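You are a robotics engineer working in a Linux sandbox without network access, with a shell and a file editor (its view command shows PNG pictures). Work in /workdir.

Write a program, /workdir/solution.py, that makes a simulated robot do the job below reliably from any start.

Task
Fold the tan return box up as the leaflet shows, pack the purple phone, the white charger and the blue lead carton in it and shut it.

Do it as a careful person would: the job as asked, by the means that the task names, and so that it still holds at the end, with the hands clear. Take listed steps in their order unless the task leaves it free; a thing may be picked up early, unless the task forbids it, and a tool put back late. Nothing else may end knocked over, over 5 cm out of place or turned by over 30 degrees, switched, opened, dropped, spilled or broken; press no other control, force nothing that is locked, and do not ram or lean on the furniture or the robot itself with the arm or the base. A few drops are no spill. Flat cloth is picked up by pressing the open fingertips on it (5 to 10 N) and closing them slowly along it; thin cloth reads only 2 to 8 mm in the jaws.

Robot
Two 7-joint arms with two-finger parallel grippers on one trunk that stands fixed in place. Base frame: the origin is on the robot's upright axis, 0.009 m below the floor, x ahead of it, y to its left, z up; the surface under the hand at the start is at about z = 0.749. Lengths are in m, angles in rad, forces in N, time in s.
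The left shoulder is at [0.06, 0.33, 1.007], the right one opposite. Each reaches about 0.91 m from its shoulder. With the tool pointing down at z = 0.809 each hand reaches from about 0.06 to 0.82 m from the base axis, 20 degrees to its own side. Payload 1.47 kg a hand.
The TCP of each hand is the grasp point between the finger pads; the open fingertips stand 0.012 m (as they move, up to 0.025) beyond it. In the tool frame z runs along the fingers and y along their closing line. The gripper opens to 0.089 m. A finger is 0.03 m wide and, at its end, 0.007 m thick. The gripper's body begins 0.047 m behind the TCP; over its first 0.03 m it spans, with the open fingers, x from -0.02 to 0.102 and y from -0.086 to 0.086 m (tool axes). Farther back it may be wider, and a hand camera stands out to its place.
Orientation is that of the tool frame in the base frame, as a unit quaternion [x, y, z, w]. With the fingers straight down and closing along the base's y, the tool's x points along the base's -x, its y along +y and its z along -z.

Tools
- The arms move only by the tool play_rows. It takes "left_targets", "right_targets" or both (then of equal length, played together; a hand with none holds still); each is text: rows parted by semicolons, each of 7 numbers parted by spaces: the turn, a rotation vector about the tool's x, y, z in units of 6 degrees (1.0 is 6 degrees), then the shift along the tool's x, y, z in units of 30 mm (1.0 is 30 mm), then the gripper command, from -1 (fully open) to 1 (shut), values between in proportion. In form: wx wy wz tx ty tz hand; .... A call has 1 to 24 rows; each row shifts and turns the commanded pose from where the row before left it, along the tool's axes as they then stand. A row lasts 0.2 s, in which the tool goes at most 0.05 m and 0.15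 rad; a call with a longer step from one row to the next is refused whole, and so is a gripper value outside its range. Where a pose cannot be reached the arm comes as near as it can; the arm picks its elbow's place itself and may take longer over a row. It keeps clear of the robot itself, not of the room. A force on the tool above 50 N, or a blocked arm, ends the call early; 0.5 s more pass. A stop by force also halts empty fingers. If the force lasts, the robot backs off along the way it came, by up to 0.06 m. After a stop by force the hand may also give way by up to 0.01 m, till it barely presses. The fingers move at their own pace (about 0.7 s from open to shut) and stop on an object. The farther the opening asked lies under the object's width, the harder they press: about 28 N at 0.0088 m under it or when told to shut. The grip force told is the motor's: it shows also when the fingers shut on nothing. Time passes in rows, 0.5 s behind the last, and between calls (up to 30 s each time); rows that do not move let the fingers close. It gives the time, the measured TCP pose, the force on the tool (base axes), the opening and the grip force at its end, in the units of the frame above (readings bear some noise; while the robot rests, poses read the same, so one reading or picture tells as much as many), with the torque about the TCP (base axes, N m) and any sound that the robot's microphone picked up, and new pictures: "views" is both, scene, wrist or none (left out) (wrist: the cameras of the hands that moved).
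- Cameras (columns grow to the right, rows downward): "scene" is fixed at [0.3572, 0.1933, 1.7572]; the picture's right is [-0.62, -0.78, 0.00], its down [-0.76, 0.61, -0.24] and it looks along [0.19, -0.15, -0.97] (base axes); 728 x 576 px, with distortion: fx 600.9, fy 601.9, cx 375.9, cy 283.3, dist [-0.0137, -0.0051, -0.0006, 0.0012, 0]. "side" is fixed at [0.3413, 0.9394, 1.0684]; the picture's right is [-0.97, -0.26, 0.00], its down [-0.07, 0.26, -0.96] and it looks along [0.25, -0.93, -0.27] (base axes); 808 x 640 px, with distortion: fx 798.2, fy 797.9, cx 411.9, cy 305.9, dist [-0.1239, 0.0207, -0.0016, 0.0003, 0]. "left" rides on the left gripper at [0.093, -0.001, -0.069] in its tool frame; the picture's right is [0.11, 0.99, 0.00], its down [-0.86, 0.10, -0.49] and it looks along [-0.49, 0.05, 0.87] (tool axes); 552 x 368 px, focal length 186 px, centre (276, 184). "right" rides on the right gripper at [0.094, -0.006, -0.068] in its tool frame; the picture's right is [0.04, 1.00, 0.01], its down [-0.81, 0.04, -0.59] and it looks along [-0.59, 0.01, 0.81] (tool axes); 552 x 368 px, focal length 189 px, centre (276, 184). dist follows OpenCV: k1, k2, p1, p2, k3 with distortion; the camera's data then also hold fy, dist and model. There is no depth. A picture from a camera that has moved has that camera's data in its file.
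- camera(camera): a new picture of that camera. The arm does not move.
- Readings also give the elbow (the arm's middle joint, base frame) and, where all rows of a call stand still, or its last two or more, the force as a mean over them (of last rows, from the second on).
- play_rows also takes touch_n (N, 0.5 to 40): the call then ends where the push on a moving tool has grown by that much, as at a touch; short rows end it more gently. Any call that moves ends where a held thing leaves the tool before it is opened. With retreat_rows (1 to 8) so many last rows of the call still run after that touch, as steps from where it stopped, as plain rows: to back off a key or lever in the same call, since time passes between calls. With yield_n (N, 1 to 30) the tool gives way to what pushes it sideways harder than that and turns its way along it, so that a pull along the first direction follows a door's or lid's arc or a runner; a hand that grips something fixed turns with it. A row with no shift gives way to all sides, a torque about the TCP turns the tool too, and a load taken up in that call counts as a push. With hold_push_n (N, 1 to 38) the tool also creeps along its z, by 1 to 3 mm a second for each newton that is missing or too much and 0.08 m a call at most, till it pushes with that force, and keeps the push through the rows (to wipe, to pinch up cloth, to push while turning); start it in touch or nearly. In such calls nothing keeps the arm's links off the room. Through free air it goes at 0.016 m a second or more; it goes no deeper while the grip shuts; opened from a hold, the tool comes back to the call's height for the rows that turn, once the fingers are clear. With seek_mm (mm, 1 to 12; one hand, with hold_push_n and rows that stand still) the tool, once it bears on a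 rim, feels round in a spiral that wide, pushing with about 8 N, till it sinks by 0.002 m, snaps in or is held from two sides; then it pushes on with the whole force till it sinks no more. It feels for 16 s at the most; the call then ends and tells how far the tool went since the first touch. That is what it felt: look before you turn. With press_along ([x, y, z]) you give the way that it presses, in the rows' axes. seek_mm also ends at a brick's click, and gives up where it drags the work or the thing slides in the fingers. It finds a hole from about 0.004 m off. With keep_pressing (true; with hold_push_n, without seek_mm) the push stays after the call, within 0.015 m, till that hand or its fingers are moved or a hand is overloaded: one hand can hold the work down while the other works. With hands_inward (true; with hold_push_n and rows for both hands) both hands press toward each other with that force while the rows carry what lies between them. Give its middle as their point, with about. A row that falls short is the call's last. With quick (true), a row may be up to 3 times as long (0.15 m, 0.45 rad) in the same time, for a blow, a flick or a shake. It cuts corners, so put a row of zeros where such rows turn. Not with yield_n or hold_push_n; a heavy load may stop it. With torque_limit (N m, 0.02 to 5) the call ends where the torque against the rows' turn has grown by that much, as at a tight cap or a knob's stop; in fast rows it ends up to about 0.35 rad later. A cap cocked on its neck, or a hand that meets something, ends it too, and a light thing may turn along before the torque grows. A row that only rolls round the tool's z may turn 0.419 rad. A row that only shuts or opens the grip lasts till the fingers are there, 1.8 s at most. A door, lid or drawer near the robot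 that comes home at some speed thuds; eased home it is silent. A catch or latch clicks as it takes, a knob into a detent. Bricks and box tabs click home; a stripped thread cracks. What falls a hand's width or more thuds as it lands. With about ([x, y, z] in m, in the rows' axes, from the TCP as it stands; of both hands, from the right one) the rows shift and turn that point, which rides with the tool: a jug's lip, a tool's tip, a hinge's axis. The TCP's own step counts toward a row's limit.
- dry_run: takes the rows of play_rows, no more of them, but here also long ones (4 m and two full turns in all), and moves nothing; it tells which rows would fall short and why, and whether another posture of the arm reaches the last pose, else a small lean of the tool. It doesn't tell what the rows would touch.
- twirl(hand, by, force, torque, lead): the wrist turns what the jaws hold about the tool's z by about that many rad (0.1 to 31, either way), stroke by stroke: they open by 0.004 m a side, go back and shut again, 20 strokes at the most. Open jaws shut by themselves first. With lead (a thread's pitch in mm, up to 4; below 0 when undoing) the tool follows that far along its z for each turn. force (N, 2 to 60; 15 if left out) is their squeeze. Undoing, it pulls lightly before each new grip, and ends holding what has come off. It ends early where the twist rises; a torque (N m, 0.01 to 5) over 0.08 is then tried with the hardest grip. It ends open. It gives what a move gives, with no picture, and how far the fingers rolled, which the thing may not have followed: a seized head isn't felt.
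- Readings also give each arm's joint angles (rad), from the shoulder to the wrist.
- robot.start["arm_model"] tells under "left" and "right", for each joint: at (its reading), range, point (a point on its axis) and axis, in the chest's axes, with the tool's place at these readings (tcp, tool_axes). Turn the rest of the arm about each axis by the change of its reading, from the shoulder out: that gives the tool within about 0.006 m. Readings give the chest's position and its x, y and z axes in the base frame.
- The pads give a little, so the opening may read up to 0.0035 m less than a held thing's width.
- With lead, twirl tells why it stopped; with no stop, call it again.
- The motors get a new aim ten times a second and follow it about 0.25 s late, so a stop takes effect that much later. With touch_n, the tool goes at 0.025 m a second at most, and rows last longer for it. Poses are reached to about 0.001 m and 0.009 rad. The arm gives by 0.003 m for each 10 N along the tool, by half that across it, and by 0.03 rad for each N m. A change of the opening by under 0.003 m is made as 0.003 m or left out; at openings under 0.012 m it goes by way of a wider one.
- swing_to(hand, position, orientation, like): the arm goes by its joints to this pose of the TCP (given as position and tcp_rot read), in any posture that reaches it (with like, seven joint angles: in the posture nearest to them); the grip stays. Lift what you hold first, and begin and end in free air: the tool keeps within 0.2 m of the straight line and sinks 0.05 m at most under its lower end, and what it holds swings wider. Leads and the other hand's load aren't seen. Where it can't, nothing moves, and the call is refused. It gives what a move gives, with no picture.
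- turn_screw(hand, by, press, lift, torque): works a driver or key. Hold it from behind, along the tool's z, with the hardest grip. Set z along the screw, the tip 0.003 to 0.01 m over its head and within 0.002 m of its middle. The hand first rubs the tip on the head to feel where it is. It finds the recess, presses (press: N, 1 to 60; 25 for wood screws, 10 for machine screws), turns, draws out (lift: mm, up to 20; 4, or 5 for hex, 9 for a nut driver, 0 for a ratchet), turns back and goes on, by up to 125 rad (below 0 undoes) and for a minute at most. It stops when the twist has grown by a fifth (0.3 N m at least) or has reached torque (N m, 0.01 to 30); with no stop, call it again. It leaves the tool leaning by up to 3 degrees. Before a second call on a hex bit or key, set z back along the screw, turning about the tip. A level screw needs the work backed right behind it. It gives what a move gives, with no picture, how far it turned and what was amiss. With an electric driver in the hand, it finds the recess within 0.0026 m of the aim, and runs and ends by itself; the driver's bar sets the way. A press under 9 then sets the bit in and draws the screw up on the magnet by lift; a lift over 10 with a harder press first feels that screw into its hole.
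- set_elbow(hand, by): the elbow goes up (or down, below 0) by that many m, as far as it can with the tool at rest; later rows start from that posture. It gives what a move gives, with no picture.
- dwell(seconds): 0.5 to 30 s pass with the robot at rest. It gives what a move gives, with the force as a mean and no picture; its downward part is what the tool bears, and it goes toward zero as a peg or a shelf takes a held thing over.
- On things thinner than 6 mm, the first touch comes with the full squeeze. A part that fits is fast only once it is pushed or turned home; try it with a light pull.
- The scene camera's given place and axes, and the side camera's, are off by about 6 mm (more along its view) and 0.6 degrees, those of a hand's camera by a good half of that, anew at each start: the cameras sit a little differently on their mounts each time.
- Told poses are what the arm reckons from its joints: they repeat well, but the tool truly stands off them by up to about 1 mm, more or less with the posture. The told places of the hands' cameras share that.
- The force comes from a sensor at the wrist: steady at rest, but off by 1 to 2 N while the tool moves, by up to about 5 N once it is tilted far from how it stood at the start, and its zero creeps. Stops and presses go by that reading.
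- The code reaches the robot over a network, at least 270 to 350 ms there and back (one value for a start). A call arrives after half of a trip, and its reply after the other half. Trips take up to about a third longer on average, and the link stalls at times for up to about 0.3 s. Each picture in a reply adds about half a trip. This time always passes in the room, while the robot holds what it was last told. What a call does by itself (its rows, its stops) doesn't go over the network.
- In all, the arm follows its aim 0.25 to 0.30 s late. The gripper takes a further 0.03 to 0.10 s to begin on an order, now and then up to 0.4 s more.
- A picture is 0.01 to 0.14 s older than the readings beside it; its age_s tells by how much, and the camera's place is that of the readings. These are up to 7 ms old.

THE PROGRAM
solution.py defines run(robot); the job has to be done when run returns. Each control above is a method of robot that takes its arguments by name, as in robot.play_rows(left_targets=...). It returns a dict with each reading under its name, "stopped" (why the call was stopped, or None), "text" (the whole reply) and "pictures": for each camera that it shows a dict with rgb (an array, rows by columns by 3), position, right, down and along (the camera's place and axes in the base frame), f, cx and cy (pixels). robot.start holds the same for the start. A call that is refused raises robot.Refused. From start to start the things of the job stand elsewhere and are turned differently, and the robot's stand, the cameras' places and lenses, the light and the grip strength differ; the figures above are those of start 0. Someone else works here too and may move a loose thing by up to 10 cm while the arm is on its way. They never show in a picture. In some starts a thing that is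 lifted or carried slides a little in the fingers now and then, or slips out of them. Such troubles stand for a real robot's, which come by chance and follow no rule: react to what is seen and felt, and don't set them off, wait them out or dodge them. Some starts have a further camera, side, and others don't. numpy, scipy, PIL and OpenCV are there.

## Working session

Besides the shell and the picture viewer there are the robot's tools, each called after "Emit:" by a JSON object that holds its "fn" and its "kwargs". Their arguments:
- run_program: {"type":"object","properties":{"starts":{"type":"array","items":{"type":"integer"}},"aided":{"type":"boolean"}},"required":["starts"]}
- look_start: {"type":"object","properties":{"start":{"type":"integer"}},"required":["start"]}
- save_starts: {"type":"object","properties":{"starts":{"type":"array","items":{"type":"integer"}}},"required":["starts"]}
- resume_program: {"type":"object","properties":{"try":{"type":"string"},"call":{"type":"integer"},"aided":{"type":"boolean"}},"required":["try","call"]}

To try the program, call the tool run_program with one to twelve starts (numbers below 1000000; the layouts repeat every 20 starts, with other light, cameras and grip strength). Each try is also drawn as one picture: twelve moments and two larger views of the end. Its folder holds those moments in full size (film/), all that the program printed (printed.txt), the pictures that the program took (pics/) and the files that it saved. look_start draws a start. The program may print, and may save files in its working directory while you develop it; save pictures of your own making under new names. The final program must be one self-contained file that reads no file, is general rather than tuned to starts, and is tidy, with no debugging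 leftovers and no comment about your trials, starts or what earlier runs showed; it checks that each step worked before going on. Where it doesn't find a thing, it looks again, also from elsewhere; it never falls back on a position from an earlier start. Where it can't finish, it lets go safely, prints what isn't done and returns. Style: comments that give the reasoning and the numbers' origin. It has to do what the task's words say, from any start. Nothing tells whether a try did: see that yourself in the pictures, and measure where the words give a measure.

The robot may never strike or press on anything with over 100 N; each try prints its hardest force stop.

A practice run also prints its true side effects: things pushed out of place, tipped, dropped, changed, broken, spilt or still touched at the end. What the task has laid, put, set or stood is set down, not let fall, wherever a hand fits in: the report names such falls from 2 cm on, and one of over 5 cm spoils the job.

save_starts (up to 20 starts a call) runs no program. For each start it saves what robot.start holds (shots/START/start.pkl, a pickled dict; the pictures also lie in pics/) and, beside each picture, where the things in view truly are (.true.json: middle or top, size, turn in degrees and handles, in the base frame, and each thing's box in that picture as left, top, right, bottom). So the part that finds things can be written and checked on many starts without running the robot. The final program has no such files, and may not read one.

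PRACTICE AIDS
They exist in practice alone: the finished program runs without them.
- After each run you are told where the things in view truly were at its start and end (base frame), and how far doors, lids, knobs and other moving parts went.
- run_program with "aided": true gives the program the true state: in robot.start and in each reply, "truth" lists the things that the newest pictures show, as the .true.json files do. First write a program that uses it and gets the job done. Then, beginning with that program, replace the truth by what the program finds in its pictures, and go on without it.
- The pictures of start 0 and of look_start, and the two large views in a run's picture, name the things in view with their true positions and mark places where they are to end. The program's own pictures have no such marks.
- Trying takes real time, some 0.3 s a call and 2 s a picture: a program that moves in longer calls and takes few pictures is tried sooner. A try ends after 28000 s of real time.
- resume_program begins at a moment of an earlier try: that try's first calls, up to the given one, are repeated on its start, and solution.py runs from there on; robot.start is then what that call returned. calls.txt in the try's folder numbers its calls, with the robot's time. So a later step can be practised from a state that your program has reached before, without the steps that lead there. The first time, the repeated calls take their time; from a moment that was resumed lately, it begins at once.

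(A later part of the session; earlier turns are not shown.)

```bash
cd /workdir && cat src/5_fold.py
```

```text
# ---------------------------------------------------------------- folding

# How the front's three creases stand by themselves after each stage.
FRONT = {stage: dict(zip(('front wall', 'wall top', 'inner wall'), angles)) for stage, angles in
         {'flat': (0, 0, 0), 'prised': (0, 13, 0), 'lifted': (20, 13, 0), 'raised': (50, 31, 0), 'rolled': (52, 57, 32),
          'locked': (89, 86, 94)}.items()}
# The slope to which the raised lid springs back, and how back wall and lid may stand.
SLOPE = 42.5
LID = [{'back wall': wall, 'lid': lid} for wall, lid in
       ((0, 0), (15, 0), (30, 0), (43, 0), (55, 0), (15, 25), (30, 25), (50, 25), (50, 50), (70, 70), (88, 92))]
BEHIND_LID = Way((0, 260, 210), tool(0), 30)


class Crease:
    """Where a panel is worked: a point of its crease, and the panel's width from there."""

    def __init__(self, name, v, width):
        (u, _), self.out = PANELS[name][1:3]
        self.name, self.width = name, width
        self.pivot, self.outward = vec(u, v, CARD / 2), heading(self.out)

    def along(self, angle):
        return self.outward * cos(angle) + Z * sin(angle)

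    def onward(self, angle):
        return Z * cos(angle) - self.outward * sin(angle)

    def point(self, angle, short=0):
        """On the face that is pushed, `short` of the free edge."""
        return self.pivot + (self.width - short) * self.along(angle) - CARD / 2 * self.onward(angle)


def front_point(wall, top, inner, out, off=0):
    """A point `out` along the inner wall, `off` its outer face, when the front's
    three creases are bent so; and the way that a push on that face goes."""
    def along(angle):
        return vec(0, -cos(angle), sin(angle))
    total = wall + top + inner
    onward = along(total + 90)
    return (vec(0, -74.1, CARD / 2) + 38.1 * along(wall) + 6.7 * along(wall + top) + out * along(total)
            - (CARD / 2 + off) * onward), onward


def lid_point(wall, slope, out):
    """A point on the lid's outer face, with the back wall and the lid at these slopes."""
    return (vec(0, 74.1, CARD / 2) + 38 * vec(0, cos(wall), sin(wall)) + out * vec(0, cos(slope), sin(slope))
            + CARD / 2 * vec(0, sin(slope), -cos(slope)))


def on_flap(slope, bent=0, gap=0, off=(0, 0, 0), pull=0, step=25):
    """The waypoint astride the flap, with the lid at that slope and the flap bent so far.
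    On the table there is no room beneath it, so the lower finger keeps close to it."""
    along = vec(0, cos(slope), sin(slope))
    return Way(vec(0, 74.1, CARD / 2) + 175.8 * along + off, tool(0, 90 - slope - bent, 90), gap,
               (0, min(CARD - gap, 0) / 2 * (slope == 0), 7), step, pull * along)


def clearance(frame, zones, board):
    """How far the board keeps off zones (half width, least v, greatest v) of a frame."""
    rim = frame.from_base(perimeter(board, 30))
    return min(np.max([abs(rim[:, 0]) - half, low - rim[:, 1], rim[:, 1] - high], 0).min()
               for half, low, high in zones)


class Folder:
    """Finds the box and folds it.  `arms.frame` is the box's frame as last seen."""

    def __init__(self, robot):
        self.robot, self.arms = robot, Arms(robot)
        self.casts = {name: colour_cast(picture['rgb']) for name, picture in robot.start['pictures'].items()}
        self.mounts = {}
        self.angles = {}
        self.doubts = []
        self.holding = None
        self.place = self.packing_place = self.board = self.edge = None

    # ------------------------------------------------------------ looking

    def view(self, camera):
        return View(self.robot.camera(camera=camera)['pictures'][camera], self.casts[camera],
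                    self.mounts.get(camera, np.zeros(6)), [self.arms.body(hand) for hand in HANDS if hand != camera])

    def doubt(self, *names, angles=range(0, 110, 10)):
        """Have the next looks measure these creases."""
        self.doubts = [[{name: angle} for angle in angles] for name in names]

    def look(self, reach=12):
        """Measure the box's place anew, and the creases that are in doubt."""
        frame, angles, loose = self.arms.frame, self.angles, ()
        if self.mounts:
            views = [self.view(hand) for hand in HANDS]
            for choices in self.doubts:
                angles = likeliest(views, frame, [choices[0] | angles] + [angles | choice for choice in choices])
            # Flat panels fix the box's place, and the wall's top is too narrow to be measured.
            loose = {name for choices in self.doubts for name in choices[0] if abs(angles[name]) > 4} - {'wall top'}
            fit = fit_box(views, frame, angles, loose, reach)
        else:
            fit = fit_box([self.view(LEFT)], frame, angles, reach=reach, free_z=True)
        if fit is None:
            raise Trouble("the box isn't seen where it was")
        self.arms.frame = Frame(*fit[0].origin[:2], frame.origin[2], fit[0].yaw)
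        self.angles = angles | {name: fit[1][name] for name in loose}

    def check(self, least, *names):
        for name in names:
            if self.angles[name] < least:
                raise Trouble(f'the {name} stands at only {self.angles[name]:.0f} degrees')

    def relocate(self):
        """Look at the box, and seek it with all cameras if it has gone from its last place."""
        try:
            self.look()
        except Trouble:
            views = [self.view(camera) for camera in (*HANDS, 'scene')]
            self.arms.frame = search_box(views, self.arms.frame, self.angles, 150)
            self.look(reach=20)

    def over(self, hand, point, camera, gap=0):
        return Way(point, self.arms.leaning(hand, camera, point), gap)

    def aside(self, hand):
        """A waypoint on the hand's own side from which its camera sees the box."""
        return self.over(hand, vec(-20, 270 if hand == LEFT else -190, 170), 0, 30)

    def hover(self, hand, u, v, camera, gap=0, height=100):
        self.arms.move(hand, self.over(hand, vec(u, v, height), camera, gap))
        self.arms.settle(hand)

    # ------------------------------------------------------------ placing the blank

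    def survey(self):
        """Find the blank, the table's edge and the board, if need be from several places."""
        arms = self.arms
        arms.move_both({hand: [arms.here(hand, max(1000 - arms.pose(hand)[0][2], 0) * Z)] for hand in HANDS})
        rough = search_box([self.view(camera) for camera in (*HANDS, 'scene')], Frame(570, 50, 745), {}, 350)
        arms.frame = Frame(*np.clip(rough.origin, (450, -150, 0), (600, 220, 999)))
        # The hands turn their cameras round by the inner side, so they part first.
        arms.move(LEFT, arms.here(LEFT, (0, 220 - arms.tip(LEFT)[1], 0)))
        arms.swing(RIGHT, Way((0, -220, 240), tool(0), OPEN))
        arms.swing(LEFT, Way((0, 120, 240), tool(0), OPEN))
        views = []
        for ahead, apart in ((0, 0), (70, 60), (-70, 120)):
            for hand, v, camera in ((LEFT, 120 + apart, 0), (RIGHT, -220 - apart, 0), (RIGHT, -220 - apart, 80)):
                self.hover(hand, ahead, v, camera, OPEN, 240)
                views.append(self.view(hand))
            fit = fit_box(views[-3:-2], search_box(views[-3:], rough, {}, 200), {}, reach=20, free_z=True)
            if fit:
                self.edge, self.board = find_table_edge(views, fit[0]), find_board(views, fit[0])
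                if self.edge and self.board is not None:
                    arms.frame = fit[0]
                    return self.choose_place()
        raise Trouble("the flat box, the table's edge or the board wasn't found")

    def choose_place(self):
        arms, box, edge = self.arms, self.arms.frame, self.edge
        # Both hands reach all creases when the box lies square to the table, some
        # 470 ahead.  Its bottom stays on the table, the hands stay within the
        # stretch that the blank has left free, and its front keeps off the board.
        # Where that puts it far ahead, it goes to the left for the left hand's sake.
        free = edge.from_base(box.to_base(plane(vec(-119, 119), vec(-119, 240))))[..., 0].max()
        for y in np.arange(min(40, box.origin[1] + 180), 330, 5):
            rim = edge.moved(v=(y - edge.to_base(130 * X)[1]) / cos(edge.yaw))
            self.place = rim.moved(np.clip(470 - rim.origin[0], 100, max(135, free - 185)))
            farthest = Way(box.from_base(self.place.to_base(137 * X)), tool(0, 10, edge.yaw - box.yaw), 0, 22 * X)
            if (clearance(self.place, [(150, -170, 300), (45, -222, 0)], self.board) > 0
                    and (arms.slack(LEFT, farthest) > 22 or y > 160)):
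                break
        # Later it comes nearer the right hand, as far as leaves the left wrist
        # 185 from its shoulder at the near wing; the elbow folds no further.
        for v in np.arange(-np.clip(self.place.origin[1] - 10, 0, 90), 140, 10):
            self.packing_place = self.place.moved(v=v)
            nearest = box.from_base(self.packing_place.to_base((-128, 230, 145)))
            if arms.slack(LEFT, Way(nearest, tool(0, 90 - SLOPE, 90 + edge.yaw - box.yaw))) < ARM - 185:
                break

    def feel(self, hand, v):
        """Set the fingertips on the flat card and give the height at which they bear."""
        arms = self.arms

        def way(z, step, force=0):
            return Way((0, v, z), tool(0), 44, step=step, push=-force * Z)

        arms.move(hand, way(70, 40), way(20, 20))
        free = arms.force(hand)[2]
        if not arms.move(hand, way(-20, 3), touch_n=4):
            raise Trouble("the fingers didn't meet the card")
        arms.move(hand, way(arms.tip(hand)[2], 40, 8))
        if arms.force(hand)[2] - free < 3:
            raise Trouble("the fingers don't bear on the card")
        height = arms.tip(hand)[2]
        arms.move(hand, way(height + 3, 4), way(70, 40))
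        return height

    def slide(self):
        """Slide the box to its place under both hands' shut fingertips.  The farther
        apart they press, the better they turn it against the table's friction."""
        arms, bent = self.arms, {name for name, angle in self.angles.items() if angle > 5}
        back, front = 190 if 'flap' in bent else 264, -30 if 'wall top' in bent else -135
        self.let_go()
        for count in range(4):
            arms.move_both({hand: [self.over(hand, vec(0, v, 150), 0)] for hand, v in ((LEFT, 150), (RIGHT, -110))})
            for hand in HANDS:
                arms.settle(hand)
            self.relocate()
            off = norm((self.place.origin - arms.frame.origin)[:2])
            if off < 10 and abs(wrap(self.place.yaw - arms.frame.yaw)) < 3:
                return
            if not count and not self.mounts:
                arms.frame = arms.frame.moved(z=self.feel(LEFT, 150) - CARD)
            path = self.slide_path(90 if 'inner wall' in bent else 158)
            # The card falls behind the fingers by about a tenth of the way; the leading hand allows for that.
            lag = arms.frame.from_base(self.place.origin)[1] / 8
            spots = {LEFT: (back - max(lag, 0)) * Y, RIGHT: (front - min(lag, 0)) * Y}
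            arms.move_both({hand: [self.over(hand, spot + 80 * Z, 0)] for hand, spot in spots.items()})
            arms.move_both({hand: self.drag(hand, arms.frame.from_base([frame.to_base(spot) for frame in path]))
                            for hand, spot in spots.items()}, in_step=True)
            arms.frame = path[-1]
        raise Trouble("the box doesn't slide to its place")

    def slide_path(self, front):
        """The box's frames on the way, bowed away from the board as little as keeps off it."""
        frame = self.arms.frame
        zones = [(132, 38 - front, 240), (95, -front, 280)]
        goal, yaw = frame.from_base(self.place.origin) * (1, 1, 0), wrap(self.place.yaw - frame.yaw)
        away = -heading(azimuth(frame.from_base(self.board.mean(0))))

        def path(bow):
            return [frame.moved(*k * goal + bow * min(k, 1 - k, .1) * 10 * away, yaw * ramp(k, .1, .9))
                    for k in np.linspace(0, 1, 11)]

        def room(bow):
            return min(clearance(place, zones, self.board) for place in path(bow)[1:])
        return path(max(range(0, 70, 10), key=lambda bow: min(room(bow), 15)))

    def drag(self, hand, points):
        """Waypoints that draw the card along the points: 12 N down, and 7 N ahead for the friction."""
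        axes = min((self.arms.leaning(hand, 0, point) for point in points), key=lambda axes: -axes[2, 2])

        def way(point, up, step, push=(0, 0, 0)):
            return Way(point + (CARD + up) * Z, axes, 0, lowest_corner(axes), step, push)

        return [way(points[0], 6, 30), way(points[0], 0, 3), way(points[0], 0, 4, -12 * Z),
                *[way(b, 0, 18, 7 * heading(azimuth(b - a)) - 12 * Z) for a, b in zip(points, points[1:])],
                way(points[-1], 0, 18, -12 * Z), way(points[-1], 3, 4), way(points[-1], 80, 40)]

    def calibrate(self):
        """Feel the table with each hand and find how the hand cameras sit."""
        arms, views, heights = self.arms, {}, {}
        for hand, other, side in ((LEFT, RIGHT, 1), (RIGHT, LEFT, -1)):
            arms.move(other, Way((-20, 50 - 340 * side, 200), tool(0), 30))
            views[hand] = []
            for camera, v, height in ((0, 210, 170), (-90, 40, 130), (0, -60, 130), (90, 40, 110)):
                self.hover(hand, 0, 30 + side * v, side * camera, OPEN, height)
                views[hand].append(self.view(hand))
            heights[hand] = self.feel(hand, 30 + side * 60)
        arms.frame = arms.frame.moved(z=heights[LEFT] - CARD)
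        arms.height_error[RIGHT] += heights[RIGHT] - heights[LEFT]
        self.mounts, arms.frame = calibrate(views, arms.frame)

    # ------------------------------------------------------------ holding down

    def hold(self, hand, v, lean=35, z=CARD, camera=0, force=32, look=True):
        """Pin the card at v with shut fingers, the wrist leant out of the other hand's way."""
        arms, other = self.arms, RIGHT if hand == LEFT else LEFT
        if self.holding == (hand, v):
            return
        axes = tool(camera, lean, 90 if hand == LEFT else -90)

        def way(height, step=40, press=0):
            return Way((0, v, height), axes, 0, lowest_corner(axes), step, -press * Z)

        self.let_go()
        if look:
            arms.move_both({other: [self.aside(other)], hand: [arms.here(hand)] * 2 + [way(85)]})
            arms.settle(hand)
            self.look()
        free = arms.force(hand)[2]
        arms.move(hand, way(85), way(z + 5, 30), way(z, 3), way(z, 4, force))
        self.holding = hand, v
        felt = arms.force(hand)[2] - free
        if felt < force / 3:
            raise Trouble("the holding hand doesn't bear on the box")
        if abs(felt - force) > 3:
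            lag = (arms.aim[hand][0] - arms.pose(hand)[0]) @ arms.frame.axes
            arms.move(hand, arms.here(hand, np.clip(force / felt - 1, -.3, max(25 / norm(lag) - 1, 0)) * lag))
< truncated lines 286-367 >
...int(angle, 6) if angle > 90 else crease.point(angle) - 6 * Z
            return Way(point + off * crease.outward + up * Z, axes, 0, corner, step, force * crease.onward(angle))

        arms.move(hand, *[way(start, off=8, up=40, step=40)] * 2, way(start, off=8, step=14), way(start), way(90, 3),
                  *[way(angle, force) for angle, force in stages])
        arms.wait(2)
        arms.move(hand, *[way(angle) for angle in np.arange(stages[-1][0] - 8, 90, -16)], way(86), way(86, off=6),
                  way(86, off=6, up=40, step=20))
        self.angles[crease.name] = 88
        # A side that is bent far over presses its ears backward on the flat walls.
        for name, (parent, *_) in PANELS.items():
            if parent == crease.name:
                self.angles.setdefault(name, -37)

    def ear(self, hand, side, end):
        """Sweep an ear of a standing side inward with shut fingers, far enough to stay at 90.

        They push low down and near the ear's end, or the side would give instead of the ear.
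        """
        su, sv = SIDES[side], 1 if end == 'back' else -1
        axes = self.arms.leaning(hand, 0, vec(su * 150, sv * 112, 10))
        height = 17 + abs(axes[2, :2]) @ (HALF_FINGER, PAD)

        def way(angle, off=0, up=0, step=12):
            along, outer = vec(-su * sin(angle), sv * cos(angle), 0), vec(su * cos(angle), sv * sin(angle), 0)
            # Before the right angle, the push passes from one corner of the fingers to the next.
            to_middle = vec(su * HALF_FINGER * (1 - 2 * ramp(angle, 45, 90)), sv * (4 + 8 * ramp(angle, 0, 40)), 0)
            return Way(vec(su * 94, sv * 70.8, height + up) + (39 - 2 * sv) * along + (CARD / 2 + off) * outer
                       + to_middle, axes, at=(0, 0, -10), step=step)

        self.arms.move(hand, way(0, 42, 55, 40), way(0, 42, step=20), way(0, step=15))
        self.arms.move(hand, *[way(angle) for angle in np.linspace(15, 155, 10)])
        self.arms.wait(2.5)
        self.arms.move(hand, way(125), way(95, 3), way(95, 3, 55, 20))
        self.angles.update({f'{side} {end} ear': 90, side + ' side': 79})

    # ------------------------------------------------------------ the leaflet's steps

    def stand(self, crease, first, stages, least):
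        """Bend a panel so that it stays upright, from wherever an earlier attempt has left it."""
        self.doubt(crease.name)
        if self.angles.get(crease.name, 0) < 40:
            self.bend(crease, 90, first)
        self.overbend(LEFT, crease, 90, min(self.angles[crease.name], 80), stages)
        self.hover(LEFT, 0, max(crease.pivot[1], 60), 90)
        self.look()
        self.check(least, crease.name)

    def fold_side(self, side):
        self.hold(RIGHT, -45)
        self.stand(Crease(side + ' side', 30, 38), 120, ((110, 5), (138, 8), (161, 15)), 82)

    def fold_ears(self, end):
        hand, names = (LEFT if end == 'back' else RIGHT), [f'{side} {end} ear' for side in SIDES]
        above = (0, 60, 90) if hand == LEFT else (0, -65, -90)
        self.doubt(*names, angles=(-38, 0, 30, 90))
        self.hold(*((RIGHT, -45) if hand == LEFT else (LEFT, 50)))
        for _ in range(3):
            self.hover(hand, *above)
            self.look()
            sides = [side for side, name in zip(SIDES, names) if self.angles[name] < 70]
            if not sides:
                return
            for side in sides:
                self.ear(hand, side, end)
        raise Trouble(f"the {end} ears don't stay folded")

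    def right_sides(self):
        """Folding the ears pulls the sides outward a little; a short hold rights them."""
        self.doubt('right side', 'left side')
        self.hold(LEFT, 50)
        for side in reversed(SIDES):
            self.overbend(RIGHT, Crease(side + ' side', -45, 38), -90, 75, ((93, 4),))
        self.hover(RIGHT, 0, -60, -90)
        self.look()
        self.check(79, 'right side', 'left side')

    def raise_front(self):
        """Hook the front's free edge, bring the wall up and crease it over the ears."""
        arms = self.arms

        def pad(point, step=10, push=(0, 0, 0)):
            return Way(point, tool(0, 4, -90), 44, (0, 22, 0), step, push)

        self.hover(RIGHT, 0, -135, 0, 44)
        self.look()
        hook = [pad((0, -161, 6), 30), pad((0, -161, 0), 3, -2 * Z), pad((0, -155, 0), 3, -2 * Z),
                *[pad((0, LOST_WAY - 155, 0), 3, (0, 8, -2))] * 4]
        # On the flat card only the pad's tip bears on the cut edge.  It holds by friction
        # as long as it pushes along the card, within some 30 degrees.  This bends
        # the wall's top, whose set then keeps the edge 10 off the table for a deep hold.
        ways = []
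        for creases in ((1, 0, 0), (3, 2, 2), (5, 5, 5), (3, 11, 9), *[(0, top, 11) for top in (28, 38, 44, 50)]):
            point, onward = front_point(*creases, 36.3 - LOST_WAY)
            ways.append(pad(point, push=3.5 * onward + 12 * np.cross(onward, X)))
        arms.move(RIGHT, *hook, *ways, *ways[-1:] * 12, pad(front_point(0, 40, 8, 36.3)[0]),
                  pad(front_point(0, 25, 3, 42)[0]), pad((0, -161, 15)))
        ways = hook + [pad(front_point(wall, 19, 6, 36.3)[0] + LOST_WAY * Y - 10 * Z, push=force * Y)
                       for wall, force in ((4, 7), (11, 6), (19, 6), (29, 5), (42, 3), (56, 1))]
        for *creases, force in ((70, 19, 6, 2.5), (82, 19, 6, 2.5), (91, 22, 9, 6), (91, 38, 10, 6), (91, 55, 10, 6)):
            point, onward = front_point(*creases, 24)
            ways.append(pad(point, push=force * onward))
        arms.move(RIGHT, *ways)
        arms.wait(2)
        loaded = arms.force(RIGHT)
        back = [front_point(*creases, 24, off)[0]
                for *creases, off in ((88, 45, 5, 0), (75, 38, 3, 0), (60, 33, 0, 0), (48, 28, 0, 4))]
        arms.move(RIGHT, *map(pad, back), pad(back[-1] + (0, -5, 30), 30))
        if norm(loaded - arms.force(RIGHT)) < 2:
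            raise Trouble("the front wall didn't come up")
        self.angles.update(FRONT['raised'])

    def roll_front(self):
        """Roll the inner wall over the ears with shut fingers, till its tabs meet the bottom."""
        arms = self.arms

        def way(wall, top, inner, out=30, force=0, lean=0, off=0, up=0, step=10):
            # Once the inner wall points downward, the fingertips' other edge bears on it.
            past = wall + top + inner > 180 + lean
            point, onward = front_point(wall, top, inner, out - 2 * PAD * past, off)
            return Way(point + up * Z, tool(0, lean, -90), 0, (0, PAD if past else -PAD, 0), step,
                       force * onward - 2 * past * Z)

        arms.move(RIGHT, *[way(48, 28, 0, off=10, up=22)] * 3, way(48, 28, 0, off=10), way(48, 28, 0),
                  way(65, 35, 4, force=2), way(80, 42, 6, force=3), way(91, 50, 8, force=5), way(91, 70, 10, 33, 6))
        arms.move(RIGHT, *[way(91, top, inner, out, 7.5, lean, step=4) for top, inner, out, lean in
                           ((92, 12, 37, 0), (97, 30, 38, 0), (97, 48, 39, 0), (96, 62, 39, -6))])
        arms.wait(2)
        arms.move(RIGHT, *[Way((0, v, z), tool(0), step=step) for v, z, step in
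                           ((-40, 25, 20), (-36, 40, 10), (-45, 65, 10), (-80, 80, 12), (-110, 80, 15))])
        self.angles.update(FRONT['rolled'])

    def lock_front(self):
        """Straddle the rolled front, squeeze it together and press its tabs home."""
        arms = self.arms

        def pad(point, lean, gap, step=10, push=(0, 0, 0), squeeze=0):
            return Way(point, tool(0, lean, -90), gap, (0, gap / 2, 0), step, push, squeeze)

        wall = Crease('front wall', -74.1, 38.1)
        # The outer pad stands the wall up; the leant hand keeps the other finger over the roll.
        arms.move(RIGHT, pad((0, -120, 70), 38, 0, 20), *[pad((0, -125, 60), 38, 60, 20)] * 2,
                  pad(wall.point(40, 4) - 4 * wall.onward(40), 38, 60, 15),
                  *[pad(wall.point(angle, 6), 38, 60, push=3 * wall.onward(angle)) for angle in (55, 72, 89)])
        arms.move(RIGHT, *[pad(wall.point(89, 6), 38, gap, push=4 * Y) for gap in (52, 44, 38, 34, 34)],
                  pad(wall.point(89, 6), 0, 34, push=(0, 4, -4)))
        arms.move(RIGHT, *[pad((0, -77, z), 0, 34, 3, -8 * Z) for z in (22, 4, 4)], pad((0, -76, 5), 0, 34))
        for gap, z in ((31, 5), (23, 5), (17, 5), (17, 17)):
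            arms.move(RIGHT, *[pad((0, -75.5, z), 0, gap, squeeze=5)] * 2)
        # The pads slide down as they shut, which draws the tabs into their slots.
        arms.move(RIGHT, *[pad((0, -75.5, 7), 0, 10, 5, -16 * Z, 10)] * 4)
        squeezed = arms.gap(RIGHT)
        arms.move(RIGHT, arms.here(RIGHT, relaxed=True, step=5))
        arms.set_grip(RIGHT, 24)
        arms.move(RIGHT, Way((0, -70, 58), tool(0), 24, step=20))
        if squeezed > 13:
            raise Trouble("the front wall doesn't close up")
        arms.move(RIGHT, *[Way((0, -68, 55), tool(0))] * 2, Way((0, -68, 43), tool(0), step=5))
        for force in (22, 35):
            arms.move(RIGHT, *[Way((0, -68, 41), tool(0), step=4, push=-force * Z)] * 3)
            if arms.clicks >= 2:
                break
        arms.move(RIGHT, Way((0, -68, 43), tool(0), step=4), Way((0, -68, 100), tool(0)))
        self.angles.update(FRONT['locked'])
        if arms.clicks < 2:
            raise Trouble("the front's two tabs didn't click home")

    def fold_front(self):
        self.doubts = [list(FRONT.values())]
        self.hold(LEFT, 50)
        if self.angles.get('front wall', 0) < 36:
            self.raise_front()
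            self.look()
            self.check(36, 'front wall')
        if self.angles['wall top'] + self.angles['inner wall'] < 60:
            self.roll_front()
            self.look()
        self.lock_front()
        self.look()
        self.check(78, 'front wall')

    def bring_nearer(self):
        """The front no longer lies on the table, so the lid may come nearer the right hand."""
        self.place = self.packing_place
        self.slide()

    def raise_back(self):
        """Stand the back wall up, with the flap bent just enough to serve as a handle.
        The hand pulls, so that the lid's own crease stays straight."""
        arms = self.arms
        self.doubts = [LID]
        if self.angles.get('back wall', 0) > 30:
            return
        self.hold(RIGHT, 146, lean=42)
        self.bend(Crease('flap', 249.9, 29.7), 0, 62)
        arms.move(LEFT, on_flap(0, 55, 44, (0, 34, 40)), on_flap(0, 55, 44, 34 * Y, step=12),
                  *[on_flap(0, 55, gap, step=6) for gap in (44, 32, 20, 10, 10)], on_flap(0, 55))
        self.take_card('flap')
        self.hold(RIGHT, -15, lean=24, look=False)
        arms.move(LEFT, *[on_flap(slope, .58 * (96 - slope), pull=4) for slope in (0, 20, 35, 50, 65, 80, 90, 96)])
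        arms.wait(2)
        arms.move(LEFT, *[on_flap(slope) for slope in (85, 70, 55, SLOPE)])
        self.leave_card()
        self.angles.update({'back wall': SLOPE, 'lid': 0, 'flap': 5})
        self.look()
        self.check(30, 'back wall')

    def take_card(self, name):
        self.arms.set_grip(LEFT, 0)
        if not .7 * CARD < self.arms.gap(LEFT) < 3 * CARD:
            raise Trouble(f'the fingers missed the {name}')

    def leave_card(self):
        arms = self.arms
        arms.set_grip(LEFT, 30)
        arms.move(LEFT, arms.here(LEFT, -70 * arms.here(LEFT).axes[:, 2], step=25), BEHIND_LID)

    def crease_wing(self, side):
        """Fold a wing in the air.  The lid gives to a single newton across its face, so the
        fingers first twist the wing round, then push it on sideways and squeeze it onto the lid."""
        arms, sign, name = self.arms, SIDES[side], side + ' wing'
        square = tool(0, 90 - SLOPE, 90)
        crease = vec(sign * 89.5, 74.1, CARD / 2) - 145 * square[:, 2]

        def astride(angle, gap=0, back=0, step=25):
            return Way(crease, square @ turn(sign * angle * Z), gap, (-sign * (11 + HALF_FINGER), 0, back), step)

        def push(angle, gap, force=0, off=0, back=0, step=8):
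            """A corner of the upper finger on the wing, the lower finger behind the lid.
            It starts low, lest it ride over the wing's edge."""
            out = 17 + 6 * ramp(angle, 70, 110)
            corner = vec(sign * (out * cos(angle) + CARD / 2 * sin(angle) + off), out * sin(angle), 0)
            return Way(crease + square @ corner, square, gap, (-sign * HALF_FINGER, gap / 2, back), step,
                       -sign * force * X)

        start = self.angles[name]
        arms.move(LEFT, BEHIND_LID, astride(start, 50, 70, 40), astride(start, 50))
        self.take_card(name)
        arms.move(LEFT, astride(122))
        arms.wait(1.5)
        arms.move(LEFT, astride(68))
        arms.set_grip(LEFT, 16)
        self.angles[name] = 67
        arms.move(LEFT, astride(68, 16, 68), push(70, 38, off=14, back=68, step=30), push(70, 38, off=14, step=25))
        arms.move(LEFT, push(70, 38, off=3), push(90, 38, 4), push(108, 38, 5))
        arms.move(LEFT, *[push(112, 28, 5)] * 2, push(132, 23, 5), push(150, 16, 5), push(164, 8, 4))
        arms.wait(4)
        arms.set_grip(LEFT, 16)
        arms.move(LEFT, push(140, 27), push(115, 38), push(90, 38), push(88, 38, off=12),
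                  push(88, 38, off=12, back=68, step=25), BEHIND_LID)
        self.angles[name] = 95

    def crease_flap(self):
        """The flap is left springy: it presses on the front wall, and that holds the lid shut."""
        arms, start = self.arms, self.angles['flap']
        before = 60 * vec(0, cos(SLOPE + start), sin(SLOPE + start))
        arms.move(LEFT, BEHIND_LID, on_flap(SLOPE, start, 50, before, step=40), on_flap(SLOPE, start, 50))
        self.take_card('flap')
        arms.move(LEFT, on_flap(SLOPE, 45), on_flap(42, 73), on_flap(32, 102))
        arms.wait(2)
        arms.move(LEFT, on_flap(40, 75), on_flap(48, 54))
        arms.wait(1.5)
        self.leave_card()
        self.angles.update({'back wall': SLOPE, 'flap': 53})

    def fold_on_lid(self, name, crease, least, u, camera):
        """Crease a panel of the raised lid till it stays bent.  Only a camera that faces
        the lid from nearly over the crease can tell the angle by the outline."""
        self.doubt(name)
        self.doubts.insert(0, LID)
        for _ in range(3):
            self.hover(LEFT, u, 110, camera, 30, 190)
            self.look()
            if self.angles[name] > least:
                self.doubts = [LID]
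                return
            crease()
        raise Trouble(f"the {name} doesn't stay folded")

    def fold_wing(self, side):
        self.hold(RIGHT, 50)
        self.fold_on_lid(side + ' wing', partial(self.crease_wing, side), 84, 55 * SIDES[side], 90)

    def fold_flap(self):
        self.hold(RIGHT, -15, lean=24)
        self.fold_on_lid('flap', self.crease_flap, 38, -20, 0)
```

```bash
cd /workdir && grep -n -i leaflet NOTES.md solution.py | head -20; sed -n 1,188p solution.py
```

```text
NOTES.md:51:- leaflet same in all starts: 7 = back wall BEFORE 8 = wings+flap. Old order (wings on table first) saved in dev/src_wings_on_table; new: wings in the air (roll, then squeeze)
solution.py:1214:    # ------------------------------------------------------------ the leaflet's steps
"""Fold the return box, pack the phone, the charger and the lead carton, shut it.

One hand holds the card down while the other folds.  Folded card springs back
to about 0.57 of the largest angle that it was bent to, so whatever has to stand
by itself (sides, ears, wings) is first bent far past the right angle.

Lengths are in mm, angles in degrees and forces in N.  Most places are given in
the box's frame: its origin lies on the table under the middle of the box's
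bottom, u runs to the box's right side, v toward its lid and z up.
"""
import itertools
import re
from collections import namedtuple
from contextlib import suppress
from functools import partial

import cv2
import numpy as np
from scipy.optimize import least_squares
from scipy.spatial.transform import Rotation

# ---------------------------------------------------------------- geometry

X, Y, Z = np.eye(3)
LEFT, RIGHT = HANDS = ('left', 'right')


class Trouble(Exception):
    """A step didn't come out as it should."""


def vec(*numbers):
    return np.array(numbers, float)


def cos(angle):
    return np.cos(np.radians(angle))


def sin(angle):
    return np.sin(np.radians(angle))


def norm(v):
    return np.linalg.norm(v, axis=-1)


def wrap(angle, period=360):
    return (angle + period / 2) % period - period / 2


def heading(azimuth):
    return vec(cos(azimuth), sin(azimuth), 0)


def azimuth(v):
    return np.degrees(np.arctan2(v[1], v[0]))


def turn(rotation_vector):
    return Rotation.from_rotvec(np.radians(rotation_vector)).as_matrix()


def turn_vector(matrix):
    return np.degrees(Rotation.from_matrix(matrix).as_rotvec())


def tool(camera, lean=0, toward=0):
    """Tool axes: fingers down, the camera's side at azimuth `camera`, and then
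    the wrist leant by `lean` toward azimuth `toward`."""
    return turn(lean * heading(toward + 90)) @ turn(camera * Z) @ np.diag([1., -1, -1])


def rectangle(length, width):
    return vec((-1, -1, 0), (1, -1, 0), (1, 1, 0), (-1, 1, 0)) * (length / 2, width / 2, 0)


def perimeter(corners, count):
    return np.concatenate([np.linspace(a, b, count) for a, b in zip(corners, np.roll(corners, 1, 0))])


class Frame:
    """A level frame in the robot's base frame."""

    def __init__(self, x=0., y=0., z=0., yaw=0.):
        self.origin, self.yaw, self.axes = vec(x, y, z), yaw, turn(yaw * Z)

    def to_base(self, points):
        return np.asarray(points, float) @ self.axes.T + self.origin

    def from_base(self, points):
        return (np.asarray(points, float) - self.origin) @ self.axes

    def moved(self, u=0., v=0., z=0., yaw=0.):
        return Frame(*self.to_base((u, v, z)), self.yaw + yaw)


class Prism:
    """A convex outline drawn out along z, then turned by `axes` and shifted."""

    def __init__(self, outline, height, axes, shift):
        low = np.c_[np.asarray(outline, float), np.zeros(len(outline))]
        out = np.cross(np.roll(low, -1, 0) - low, Z)
        out *= np.sign(((low - low.mean(0)) * out).sum(1))[:, None] / norm(out)[:, None]
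        self.low, self.high = low @ axes.T + shift, (low + height * Z) @ axes.T + shift
        self.normals = np.vstack([out, -Z, Z]) @ axes.T
        self.offsets = (self.normals * np.vstack([self.low, self.low[0], self.high[0]])).sum(1)

    def depth(self, eye, rays):
        """How far each ray goes from its eye till it meets the prism (inf: never)."""
        rate = rays @ self.normals.T
        cut = (self.offsets - eye @ self.normals.T) / np.where(rate == 0, 1e-12, rate)
        near = np.where(rate < 0, cut, 0).max(-1)
        return np.where(near < np.where(rate >= 0, cut, np.inf).min(-1), near, np.inf)

    def contour(self, eye, spacing):
        """Points on the rim as seen from the eye, each with the rim's direction
        there and a direction that leads off the prism across the line of sight."""
        n = len(self.low)
        faces_eye = self.normals @ eye > self.offsets
        middle = (self.low.mean(0) + self.high.mean(0)) / 2
        found = [np.zeros((0, 3, 3))]
        for i in range(n):
            j = (i + 1) % n
            for a, b, other in ((self.low[i], self.low[j], n), (self.high[i], self.high[j], n + 1),
                                (self.low[j], self.high[j], j)):
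                count = int(norm(b - a) / spacing)
                if count and faces_eye[i] != faces_eye[other]:
                    out = np.cross(b - a, a - eye)
                    out *= np.sign(out @ (a - middle)) / norm(out)
                    points = a + np.outer((np.arange(count) + .5) / count, b - a)
                    found.append(np.stack(np.broadcast_arrays(points, (b - a) / norm(b - a), out), 1))
        return np.concatenate(found)


# ---------------------------------------------------------------- the blank

CARD = 2.8          # thickness of the corrugated card; creases turn about its middle
BOARD_HEIGHT = 6    # of the red board that the three things lie on


def band(half_a, v_a, half_b, v_b):
    return [(-half_a, v_a), (half_a, v_a), (half_b, v_b), (-half_b, v_b)]


# The die-cut pattern as measured on the flat blank.  For each panel: the panel
# that it hangs on, a point of the crease, the azimuth in which it leaves the
# crease, and its outline.
PANELS = {
    'bottom': (None, (0, 0), 0, band(94, -74.1, 94, 74.1)),
    'front wall': ('bottom', (0, -74.1), -90, band(95, -74.1, 95, -112.2)),
    'wall top': ('front wall', (0, -112.2), -90, band(90.5, -112.2, 90.5, -118.9)),
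    'inner wall': ('wall top', (0, -118.9), -90, band(90.5, -118.9, 88, -155.2)),
    'back wall': ('bottom', (0, 74.1), 90, band(91.5, 74.1, 91.5, 112.1)),
    'lid': ('back wall', (0, 112.1), 90, band(89.5, 112.1, 89.5, 249.9)),
    'flap': ('lid', (0, 249.9), 90, band(84, 249.9, 73, 279.6)),
}
SIDES = {'right': 1, 'left': -1}
for _side, _sign in SIDES.items():
    for _name, _parent, _crease, _out, _outline in (
            ('side', 'bottom', (94, 0), 0, [(94, -70.8), (132, -70.8), (132, 70.8), (94, 70.8)]),
            ('back ear', _side + ' side', (94, 70.8), 90,
             [(97, 70.8), (130, 70.8), (130, 97), (120, 115.8), (97, 115.8)]),
            ('front ear', _side + ' side', (94, -70.8), -90,
             [(97, -70.8), (130, -70.8), (130, -101), (120, -119.6), (97, -119.6)]),
            ('tab', 'inner wall', (0, -155.2), -90, [(34, -155.2), (69, -155.2), (67, -158), (36, -158)]),
            ('wing', 'lid', (89.5, 0), 0,
             [(89.5, 118), (94, 119), (107, 130), (119, 151.6), (119, 232), (89.5, 242)])):
        PANELS[f'{_side} {_name}'] = (_parent, (_sign * _crease[0], _crease[1]), 90 + _sign * (_out - 90),
                                      [(_sign * u, v) for u, v in _outline])


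def place_panels(frame, angles):
    """Each panel's turn and shift from the flat pattern into the base frame, with
    the creases bent by `angles` (left out: flat)."""
    placed = {}
    for name, (parent, crease, out, _) in PANELS.items():
        axes, shift = placed[name] = placed.get(parent, (frame.axes, frame.origin))
        if name in angles:
            pivot, bent = vec(*crease, CARD / 2), axes @ turn(angles[name] * heading(out - 90))
            placed[name] = bent, shift + axes @ pivot - bent @ pivot
    return placed


def box_prisms(frame, angles):
    return {name: Prism(PANELS[name][3], CARD, *placing) for name, placing in place_panels(frame, angles).items()}
```

Emit:
{"fn": "run_program", "kwargs": {"starts": [320,321,322,323,324,325,326,327,328,329]}}

```text
start 320: the program ran to its end; ended at 952 s after 414 calls; force stops 0; side effects: none; picture: runs/094_start320/film.png
truly, at the start (base frame, m): tan return box middle [0.558, 0.165, 0.751], turned 2.0 degrees; purple phone middle [0.631, -0.121, 0.784], turned 4.0 degrees; tan return box inside top [0.558, 0.166, 0.752], turned 2.0 degrees; white charger middle [0.559, -0.155, 0.766], turned 148.0 degrees; blue lead carton middle [0.484, -0.155, 0.765], turned 112.0 degrees; tan return box left back ear middle [0.443, 0.254, 0.751], turned to 0.0 degrees (shut 90.0, open 0.0); tan return box left side middle [0.445, 0.161, 0.751], turned to 0.0 degrees (shut 90.0, open 0.0); tan return box left lid wing middle [0.449, 0.345, 0.751], turned to 0.0 degrees (shut 90.0, open 0.0); tan return box back wall middle [0.555, 0.258, 0.751], turned to -0.0 degrees (shut 90.0, open 0.0); tan return box lid middle [0.553, 0.346, 0.751], turned to 0.0 degrees (shut 90.0, open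 0.0); tan return box left front ear middle [0.448, 0.067, 0.751], turned to 0.0 degrees (shut 90.0, open 0.0); tan return box front wall middle [0.561, 0.071, 0.751], turned to -0.0 degrees (shut 90.0, open 0.0); tan return box lid flap middle [0.55, 0.429, 0.751], turned to 0.0 degrees (shut 90.0, open 0.0); red job board middle [0.564, -0.139, 0.762], turned -74.0 degrees; tan return box wall top middle [0.561, 0.049, 0.751], turned to 0.0 degrees (shut 90.0, open 0.0); tan return box right back ear middle [0.668, 0.26, 0.751], turned to 0.0 degrees (shut 90.0, open 0.0)
truly, at the end (base frame, m): tan return box middle [0.519, 0.091, 0.751], turned 7.0 degrees; purple phone middle [0.521, 0.059, 0.756], turned 98.0 degrees; tan return box inside top [0.519, 0.093, 0.752], turned 7.0 degrees; white charger middle [0.557, 0.133, 0.763], turned -172.0 degrees; blue lead carton middle [0.477, 0.127, 0.762], turned -172.0 degrees; tan return box wall top middle [0.528, 0.021, 0.789], turned to 87.6 degrees (shut 90.0, open 0.0); tan return box front wall middle [0.528, 0.017, 0.77], turned to 89.2 degrees (shut 90.0, open 0.0); tan return box lid flap middle [0.527, 0.029, 0.775], turned to 86.0 degrees (shut 90.0, open 0.0); tan return box inner wall middle [0.527, 0.024, 0.77], turned to 91.4 degrees (shut 90.0, open 0.0); tan return box left front ear middle [0.458, 0.012, 0.77], turned to 89.5 degrees (shut 90.0, open 0.0); tan return box right front ear middle [0.598, 0.03, 0.77], turned to 89.5 degrees (shut 90.0, open 0.0); red job board middle [0.564, -0.139, 0.762], turned -74.0 degrees; tan return box lid middle [0.518, 0.098, 0.789], turned to 93.0 degrees (shut 90.0, open 0.0); tan return box left lid wing middle [0.431, 0.084, 0.775], turned to 96.9 degrees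 (shut 90.0, open 0.0); tan return box left side middle [0.425, 0.079, 0.77], turned to 88.9 degrees (shut 90.0, open 0.0); tan return box right lid wing middle [0.605, 0.107, 0.775], turned to 99.1 degrees (shut 90.0, open 0.0)
truly, parts that move: tan return box left back ear turns from 90 (shut) to 0 (open) degrees: 0 at the start, -71.2 to 149.1 on the way, 89.2 at the end; tan return box left side turns from 90 (shut) to 0 (open) degrees: 0 at the start, 0 to 158.3 on the way, 88.9 at the end; tan return box left lid wing turns from 90 (shut) to 0 (open) degrees: 0 at the start, 0 to 166.1 on the way, 96.9 at the end; tan return box back wall turns from 90 (shut) to 0 (open) degrees: -0 at the start, -0.1 to 90.7 on the way, 86.6 at the end; tan return box lid turns from 90 (shut) to 0 (open) degrees: 0 at the start, -1.6 to 93.1 on the way, 93 at the end; tan return box left front ear turns from 90 (shut) to 0 (open) degrees: 0 at the start, -71.2 to 151.2 on the way, 89.5 at the end; tan return box front wall turns from 90 (shut) to 0 (open) degrees: -0 at the start, -0 to 90.7 on the way, 89.2 at the end; tan return box lid flap turns from 90 (shut) to 0 (open) degrees: 0 at the start, -21.5 to 101 on the way, 86 at the end
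The box is folded, packed and shut.

start 321: the program ran to its end; ended at 940 s after 416 calls; force stops 0; side effects: none; picture: runs/094_start321/film.png
truly, at the start (base frame, m): tan return box middle [0.641, 0.061, 0.735], turned -9.0 degrees; purple phone middle [0.543, -0.257, 0.77], turned 43.0 degrees; tan return box inside top [0.641, 0.063, 0.737], turned -9.0 degrees; white charger middle [0.62, -0.275, 0.75], turned 24.0 degrees; blue lead carton middle [0.672, -0.358, 0.749], turned 3.0 degrees; tan return box left side middle [0.529, 0.08, 0.735], turned to 0.0 degrees (shut 90.0, open 0.0); tan return box left back ear middle [0.544, 0.171, 0.735], turned to 0.0 degrees (shut 90.0, open 0.0); red job board middle [0.61, -0.296, 0.747], turned 62.0 degrees; tan return box left front ear middle [0.514, -0.013, 0.735], turned to 0.0 degrees (shut 90.0, open 0.0); tan return box left lid wing middle [0.568, 0.26, 0.735], turned to 0.0 degrees (shut 90.0, open 0.0); tan return box back wall middle [0.656, 0.154, 0.735], turned to -0.0 degrees (shut 90.0, open 0.0); tan return box front wall middle [0.625, -0.031, 0.735], turned to -0.0 degrees (shut 90.0, open 0.0); tan return box lid middle [0.67, 0.24, 0.735], turned to 0.0 degrees (shut 90.0, open 0.0); tan return box wall top middle [0.622, -0.053, 0.735], turned to -0.0 degrees (shut 90.0, open 0.0); tan return box inner wall middle [0.618, -0.074, 0.735], turned to 0.0 degrees (shut 90.0, open 0.0); tan return box lid flap middle [0.684, 0.323, 0.735], turned to 0.0 degrees (shut 90.0, open 0.0)
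truly, at the end (base frame, m): tan return box middle [0.567, 0.012, 0.735], turned -10.0 degrees; purple phone middle [0.559, -0.022, 0.741], turned 80.0 degrees; tan return box inside top [0.567, 0.013, 0.737], turned -10.0 degrees; white charger middle [0.618, 0.038, 0.747], turned -10.0 degrees; blue lead carton middle [0.539, 0.058, 0.746], turned -10.0 degrees; tan return box wall top middle [0.555, -0.059, 0.773], turned to 89.3 degrees (shut 90.0, open 0.0); tan return box front wall middle [0.554, -0.062, 0.754], turned to 89.2 degrees (shut 90.0, open 0.0); tan return box lid flap middle [0.556, -0.05, 0.761], turned to 86.4 degrees (shut 90.0, open 0.0); tan return box inner wall middle [0.556, -0.055, 0.755], turned to 89.7 degrees (shut 90.0, open 0.0); tan return box left front ear middle [0.485, -0.046, 0.755], turned to 89.5 degrees (shut 90.0, open 0.0); tan return box right front ear middle [0.625, -0.07, 0.755], turned to 89.5 degrees (shut 90.0, open 0.0); tan return box lid middle [0.568, 0.019, 0.774], turned to 92.5 degrees (shut 90.0, open 0.0); tan return box left lid wing middle [0.481, 0.031, 0.76], turned to 96.0 degrees (shut 90.0, open 0.0); tan return box right lid wing middle [0.653, 0.001, 0.761], turned to 99.8 degrees (shut 90.0, open 0.0); tan return box left side middle [0.474, 0.027, 0.754], turned to 88.9 degrees (shut 90.0, open 0.0); tan return box right side middle [0.66, -0.004, 0.754], turned to 88.9 degrees (shut 90.0, open 0.0)
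truly, parts that move: tan return box left side turns from 90 (shut) to 0 (open) degrees: 0 at the start, 0 to 158.9 on the way, 88.9 at the end; tan return box left back ear turns from 90 (shut) to 0 (open) degrees: 0 at the start, -73 to 149.3 on the way, 89.2 at the end; tan return box left front ear turns from 90 (shut) to 0 (open) degrees: 0 at the start, -73 to 149.9 on the way, 89.5 at the end; tan return box left lid wing turns from 90 (shut) to 0 (open) degrees: 0 at the start, 0 to 165.9 on the way, 96 at the end; tan return box back wall turns from 90 (shut) to 0 (open) degrees: -0 at the start, -0.1 to 90.7 on the way, 86.6 at the end; tan return box front wall turns from 90 (shut) to 0 (open) degrees: -0 at the start, -0 to 90.7 on the way, 89.2 at the end; tan return box lid turns from 90 (shut) to 0 (open) degrees: 0 at the start, -0.4 to 92.6 on the way, 92.5 at the end; tan return box wall top turns from 90 (shut) to 0 (open) degrees: -0 at the start, -0 to 98.2 on the way, 89.3 at the end
The box is folded, packed and shut.

start 322: the program ran to its end; ended at 787 s after 350 calls; force stops 1, the hardest at 50 N; side effects: pressed on wallx+ with the arm or base; picture: runs/094_start322/film.png
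truly, at the start (base frame, m): tan return box middle [0.55, -0.043, 0.736], turned -33.0 degrees; purple phone middle [0.373, -0.238, 0.772], turned -38.0 degrees; tan return box inside top [0.551, -0.042, 0.737], turned -33.0 degrees; white charger middle [0.419, -0.286, 0.752], turned -161.0 degrees; blue lead carton middle [0.504, -0.332, 0.75], turned -46.0 degrees; red job board middle [0.446, -0.293, 0.749], turned 53.0 degrees; tan return box left side middle [0.455, 0.018, 0.736], turned to 0.0 degrees (shut 90.0, open 0.0); tan return box left front ear middle [0.404, -0.061, 0.736], turned to 0.0 degrees (shut 90.0, open 0.0); tan return box left back ear middle [0.506, 0.096, 0.736], turned to 0.0 degrees (shut 90.0, open 0.0); tan return box front wall middle [0.499, -0.122, 0.736], turned to -0.0 degrees (shut 90.0, open 0.0); tan return box wall top middle [0.487, -0.14, 0.736], turned to 0.0 degrees (shut 90.0, open 0.0); tan return box back wall middle [0.601, 0.035, 0.736], turned to -0.0 degrees (shut 90.0, open 0.0); tan return box inner wall middle [0.475, -0.159, 0.736], turned to 0.0 degrees (shut 90.0, open 0.0); tan return box left lid wing middle [0.564, 0.167, 0.736], turned to 0.0 degrees (shut 90.0, open 0.0); tan return box right front ear middle [0.593, -0.184, 0.736], turned to 0.0 degrees (shut 90.0, open 0.0); tan return box lid middle [0.649, 0.109, 0.736], turned to 0.0 degrees (shut 90.0, open 0.0)
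truly, at the end (base frame, m): tan return box middle [0.456, 0.014, 0.736], turned -11.0 degrees; purple phone middle [0.373, -0.238, 0.772], turned -38.0 degrees; tan return box inside top [0.456, 0.016, 0.737], turned -11.0 degrees; white charger middle [0.419, -0.286, 0.752], turned -161.0 degrees; blue lead carton middle [0.504, -0.332, 0.75], turned -46.0 degrees; tan return box lid flap middle [0.494, 0.212, 0.871], turned to 54.2 degrees (shut 90.0, open 0.0); tan return box lid middle [0.485, 0.164, 0.809], turned to 0.5 degrees (shut 90.0, open 0.0); tan return box left lid wing middle [0.398, 0.173, 0.821], turned to 98.3 degrees (shut 90.0, open 0.0); tan return box wall top middle [0.443, -0.056, 0.774], turned to 86.4 degrees (shut 90.0, open 0.0); tan return box right lid wing middle [0.569, 0.14, 0.821], turned to 98.3 degrees (shut 90.0, open 0.0); tan return box front wall middle [0.442, -0.059, 0.755], turned to 89.2 degrees (shut 90.0, open 0.0); tan return box inner wall middle [0.443, -0.052, 0.756], turned to 92.5 degrees (shut 90.0, open 0.0); tan return box left front ear middle [0.373, -0.042, 0.755], turned to 89.5 degrees (shut 90.0, open 0.0); tan return box right front ear middle [0.512, -0.069, 0.755], turned to 89.5 degrees (shut 90.0, open 0.0); red job board middle [0.446, -0.293, 0.749], turned 53.0 degrees; tan return box back wall middle [0.473, 0.101, 0.749], turned to 42.5 degrees (shut 90.0, open 0.0)
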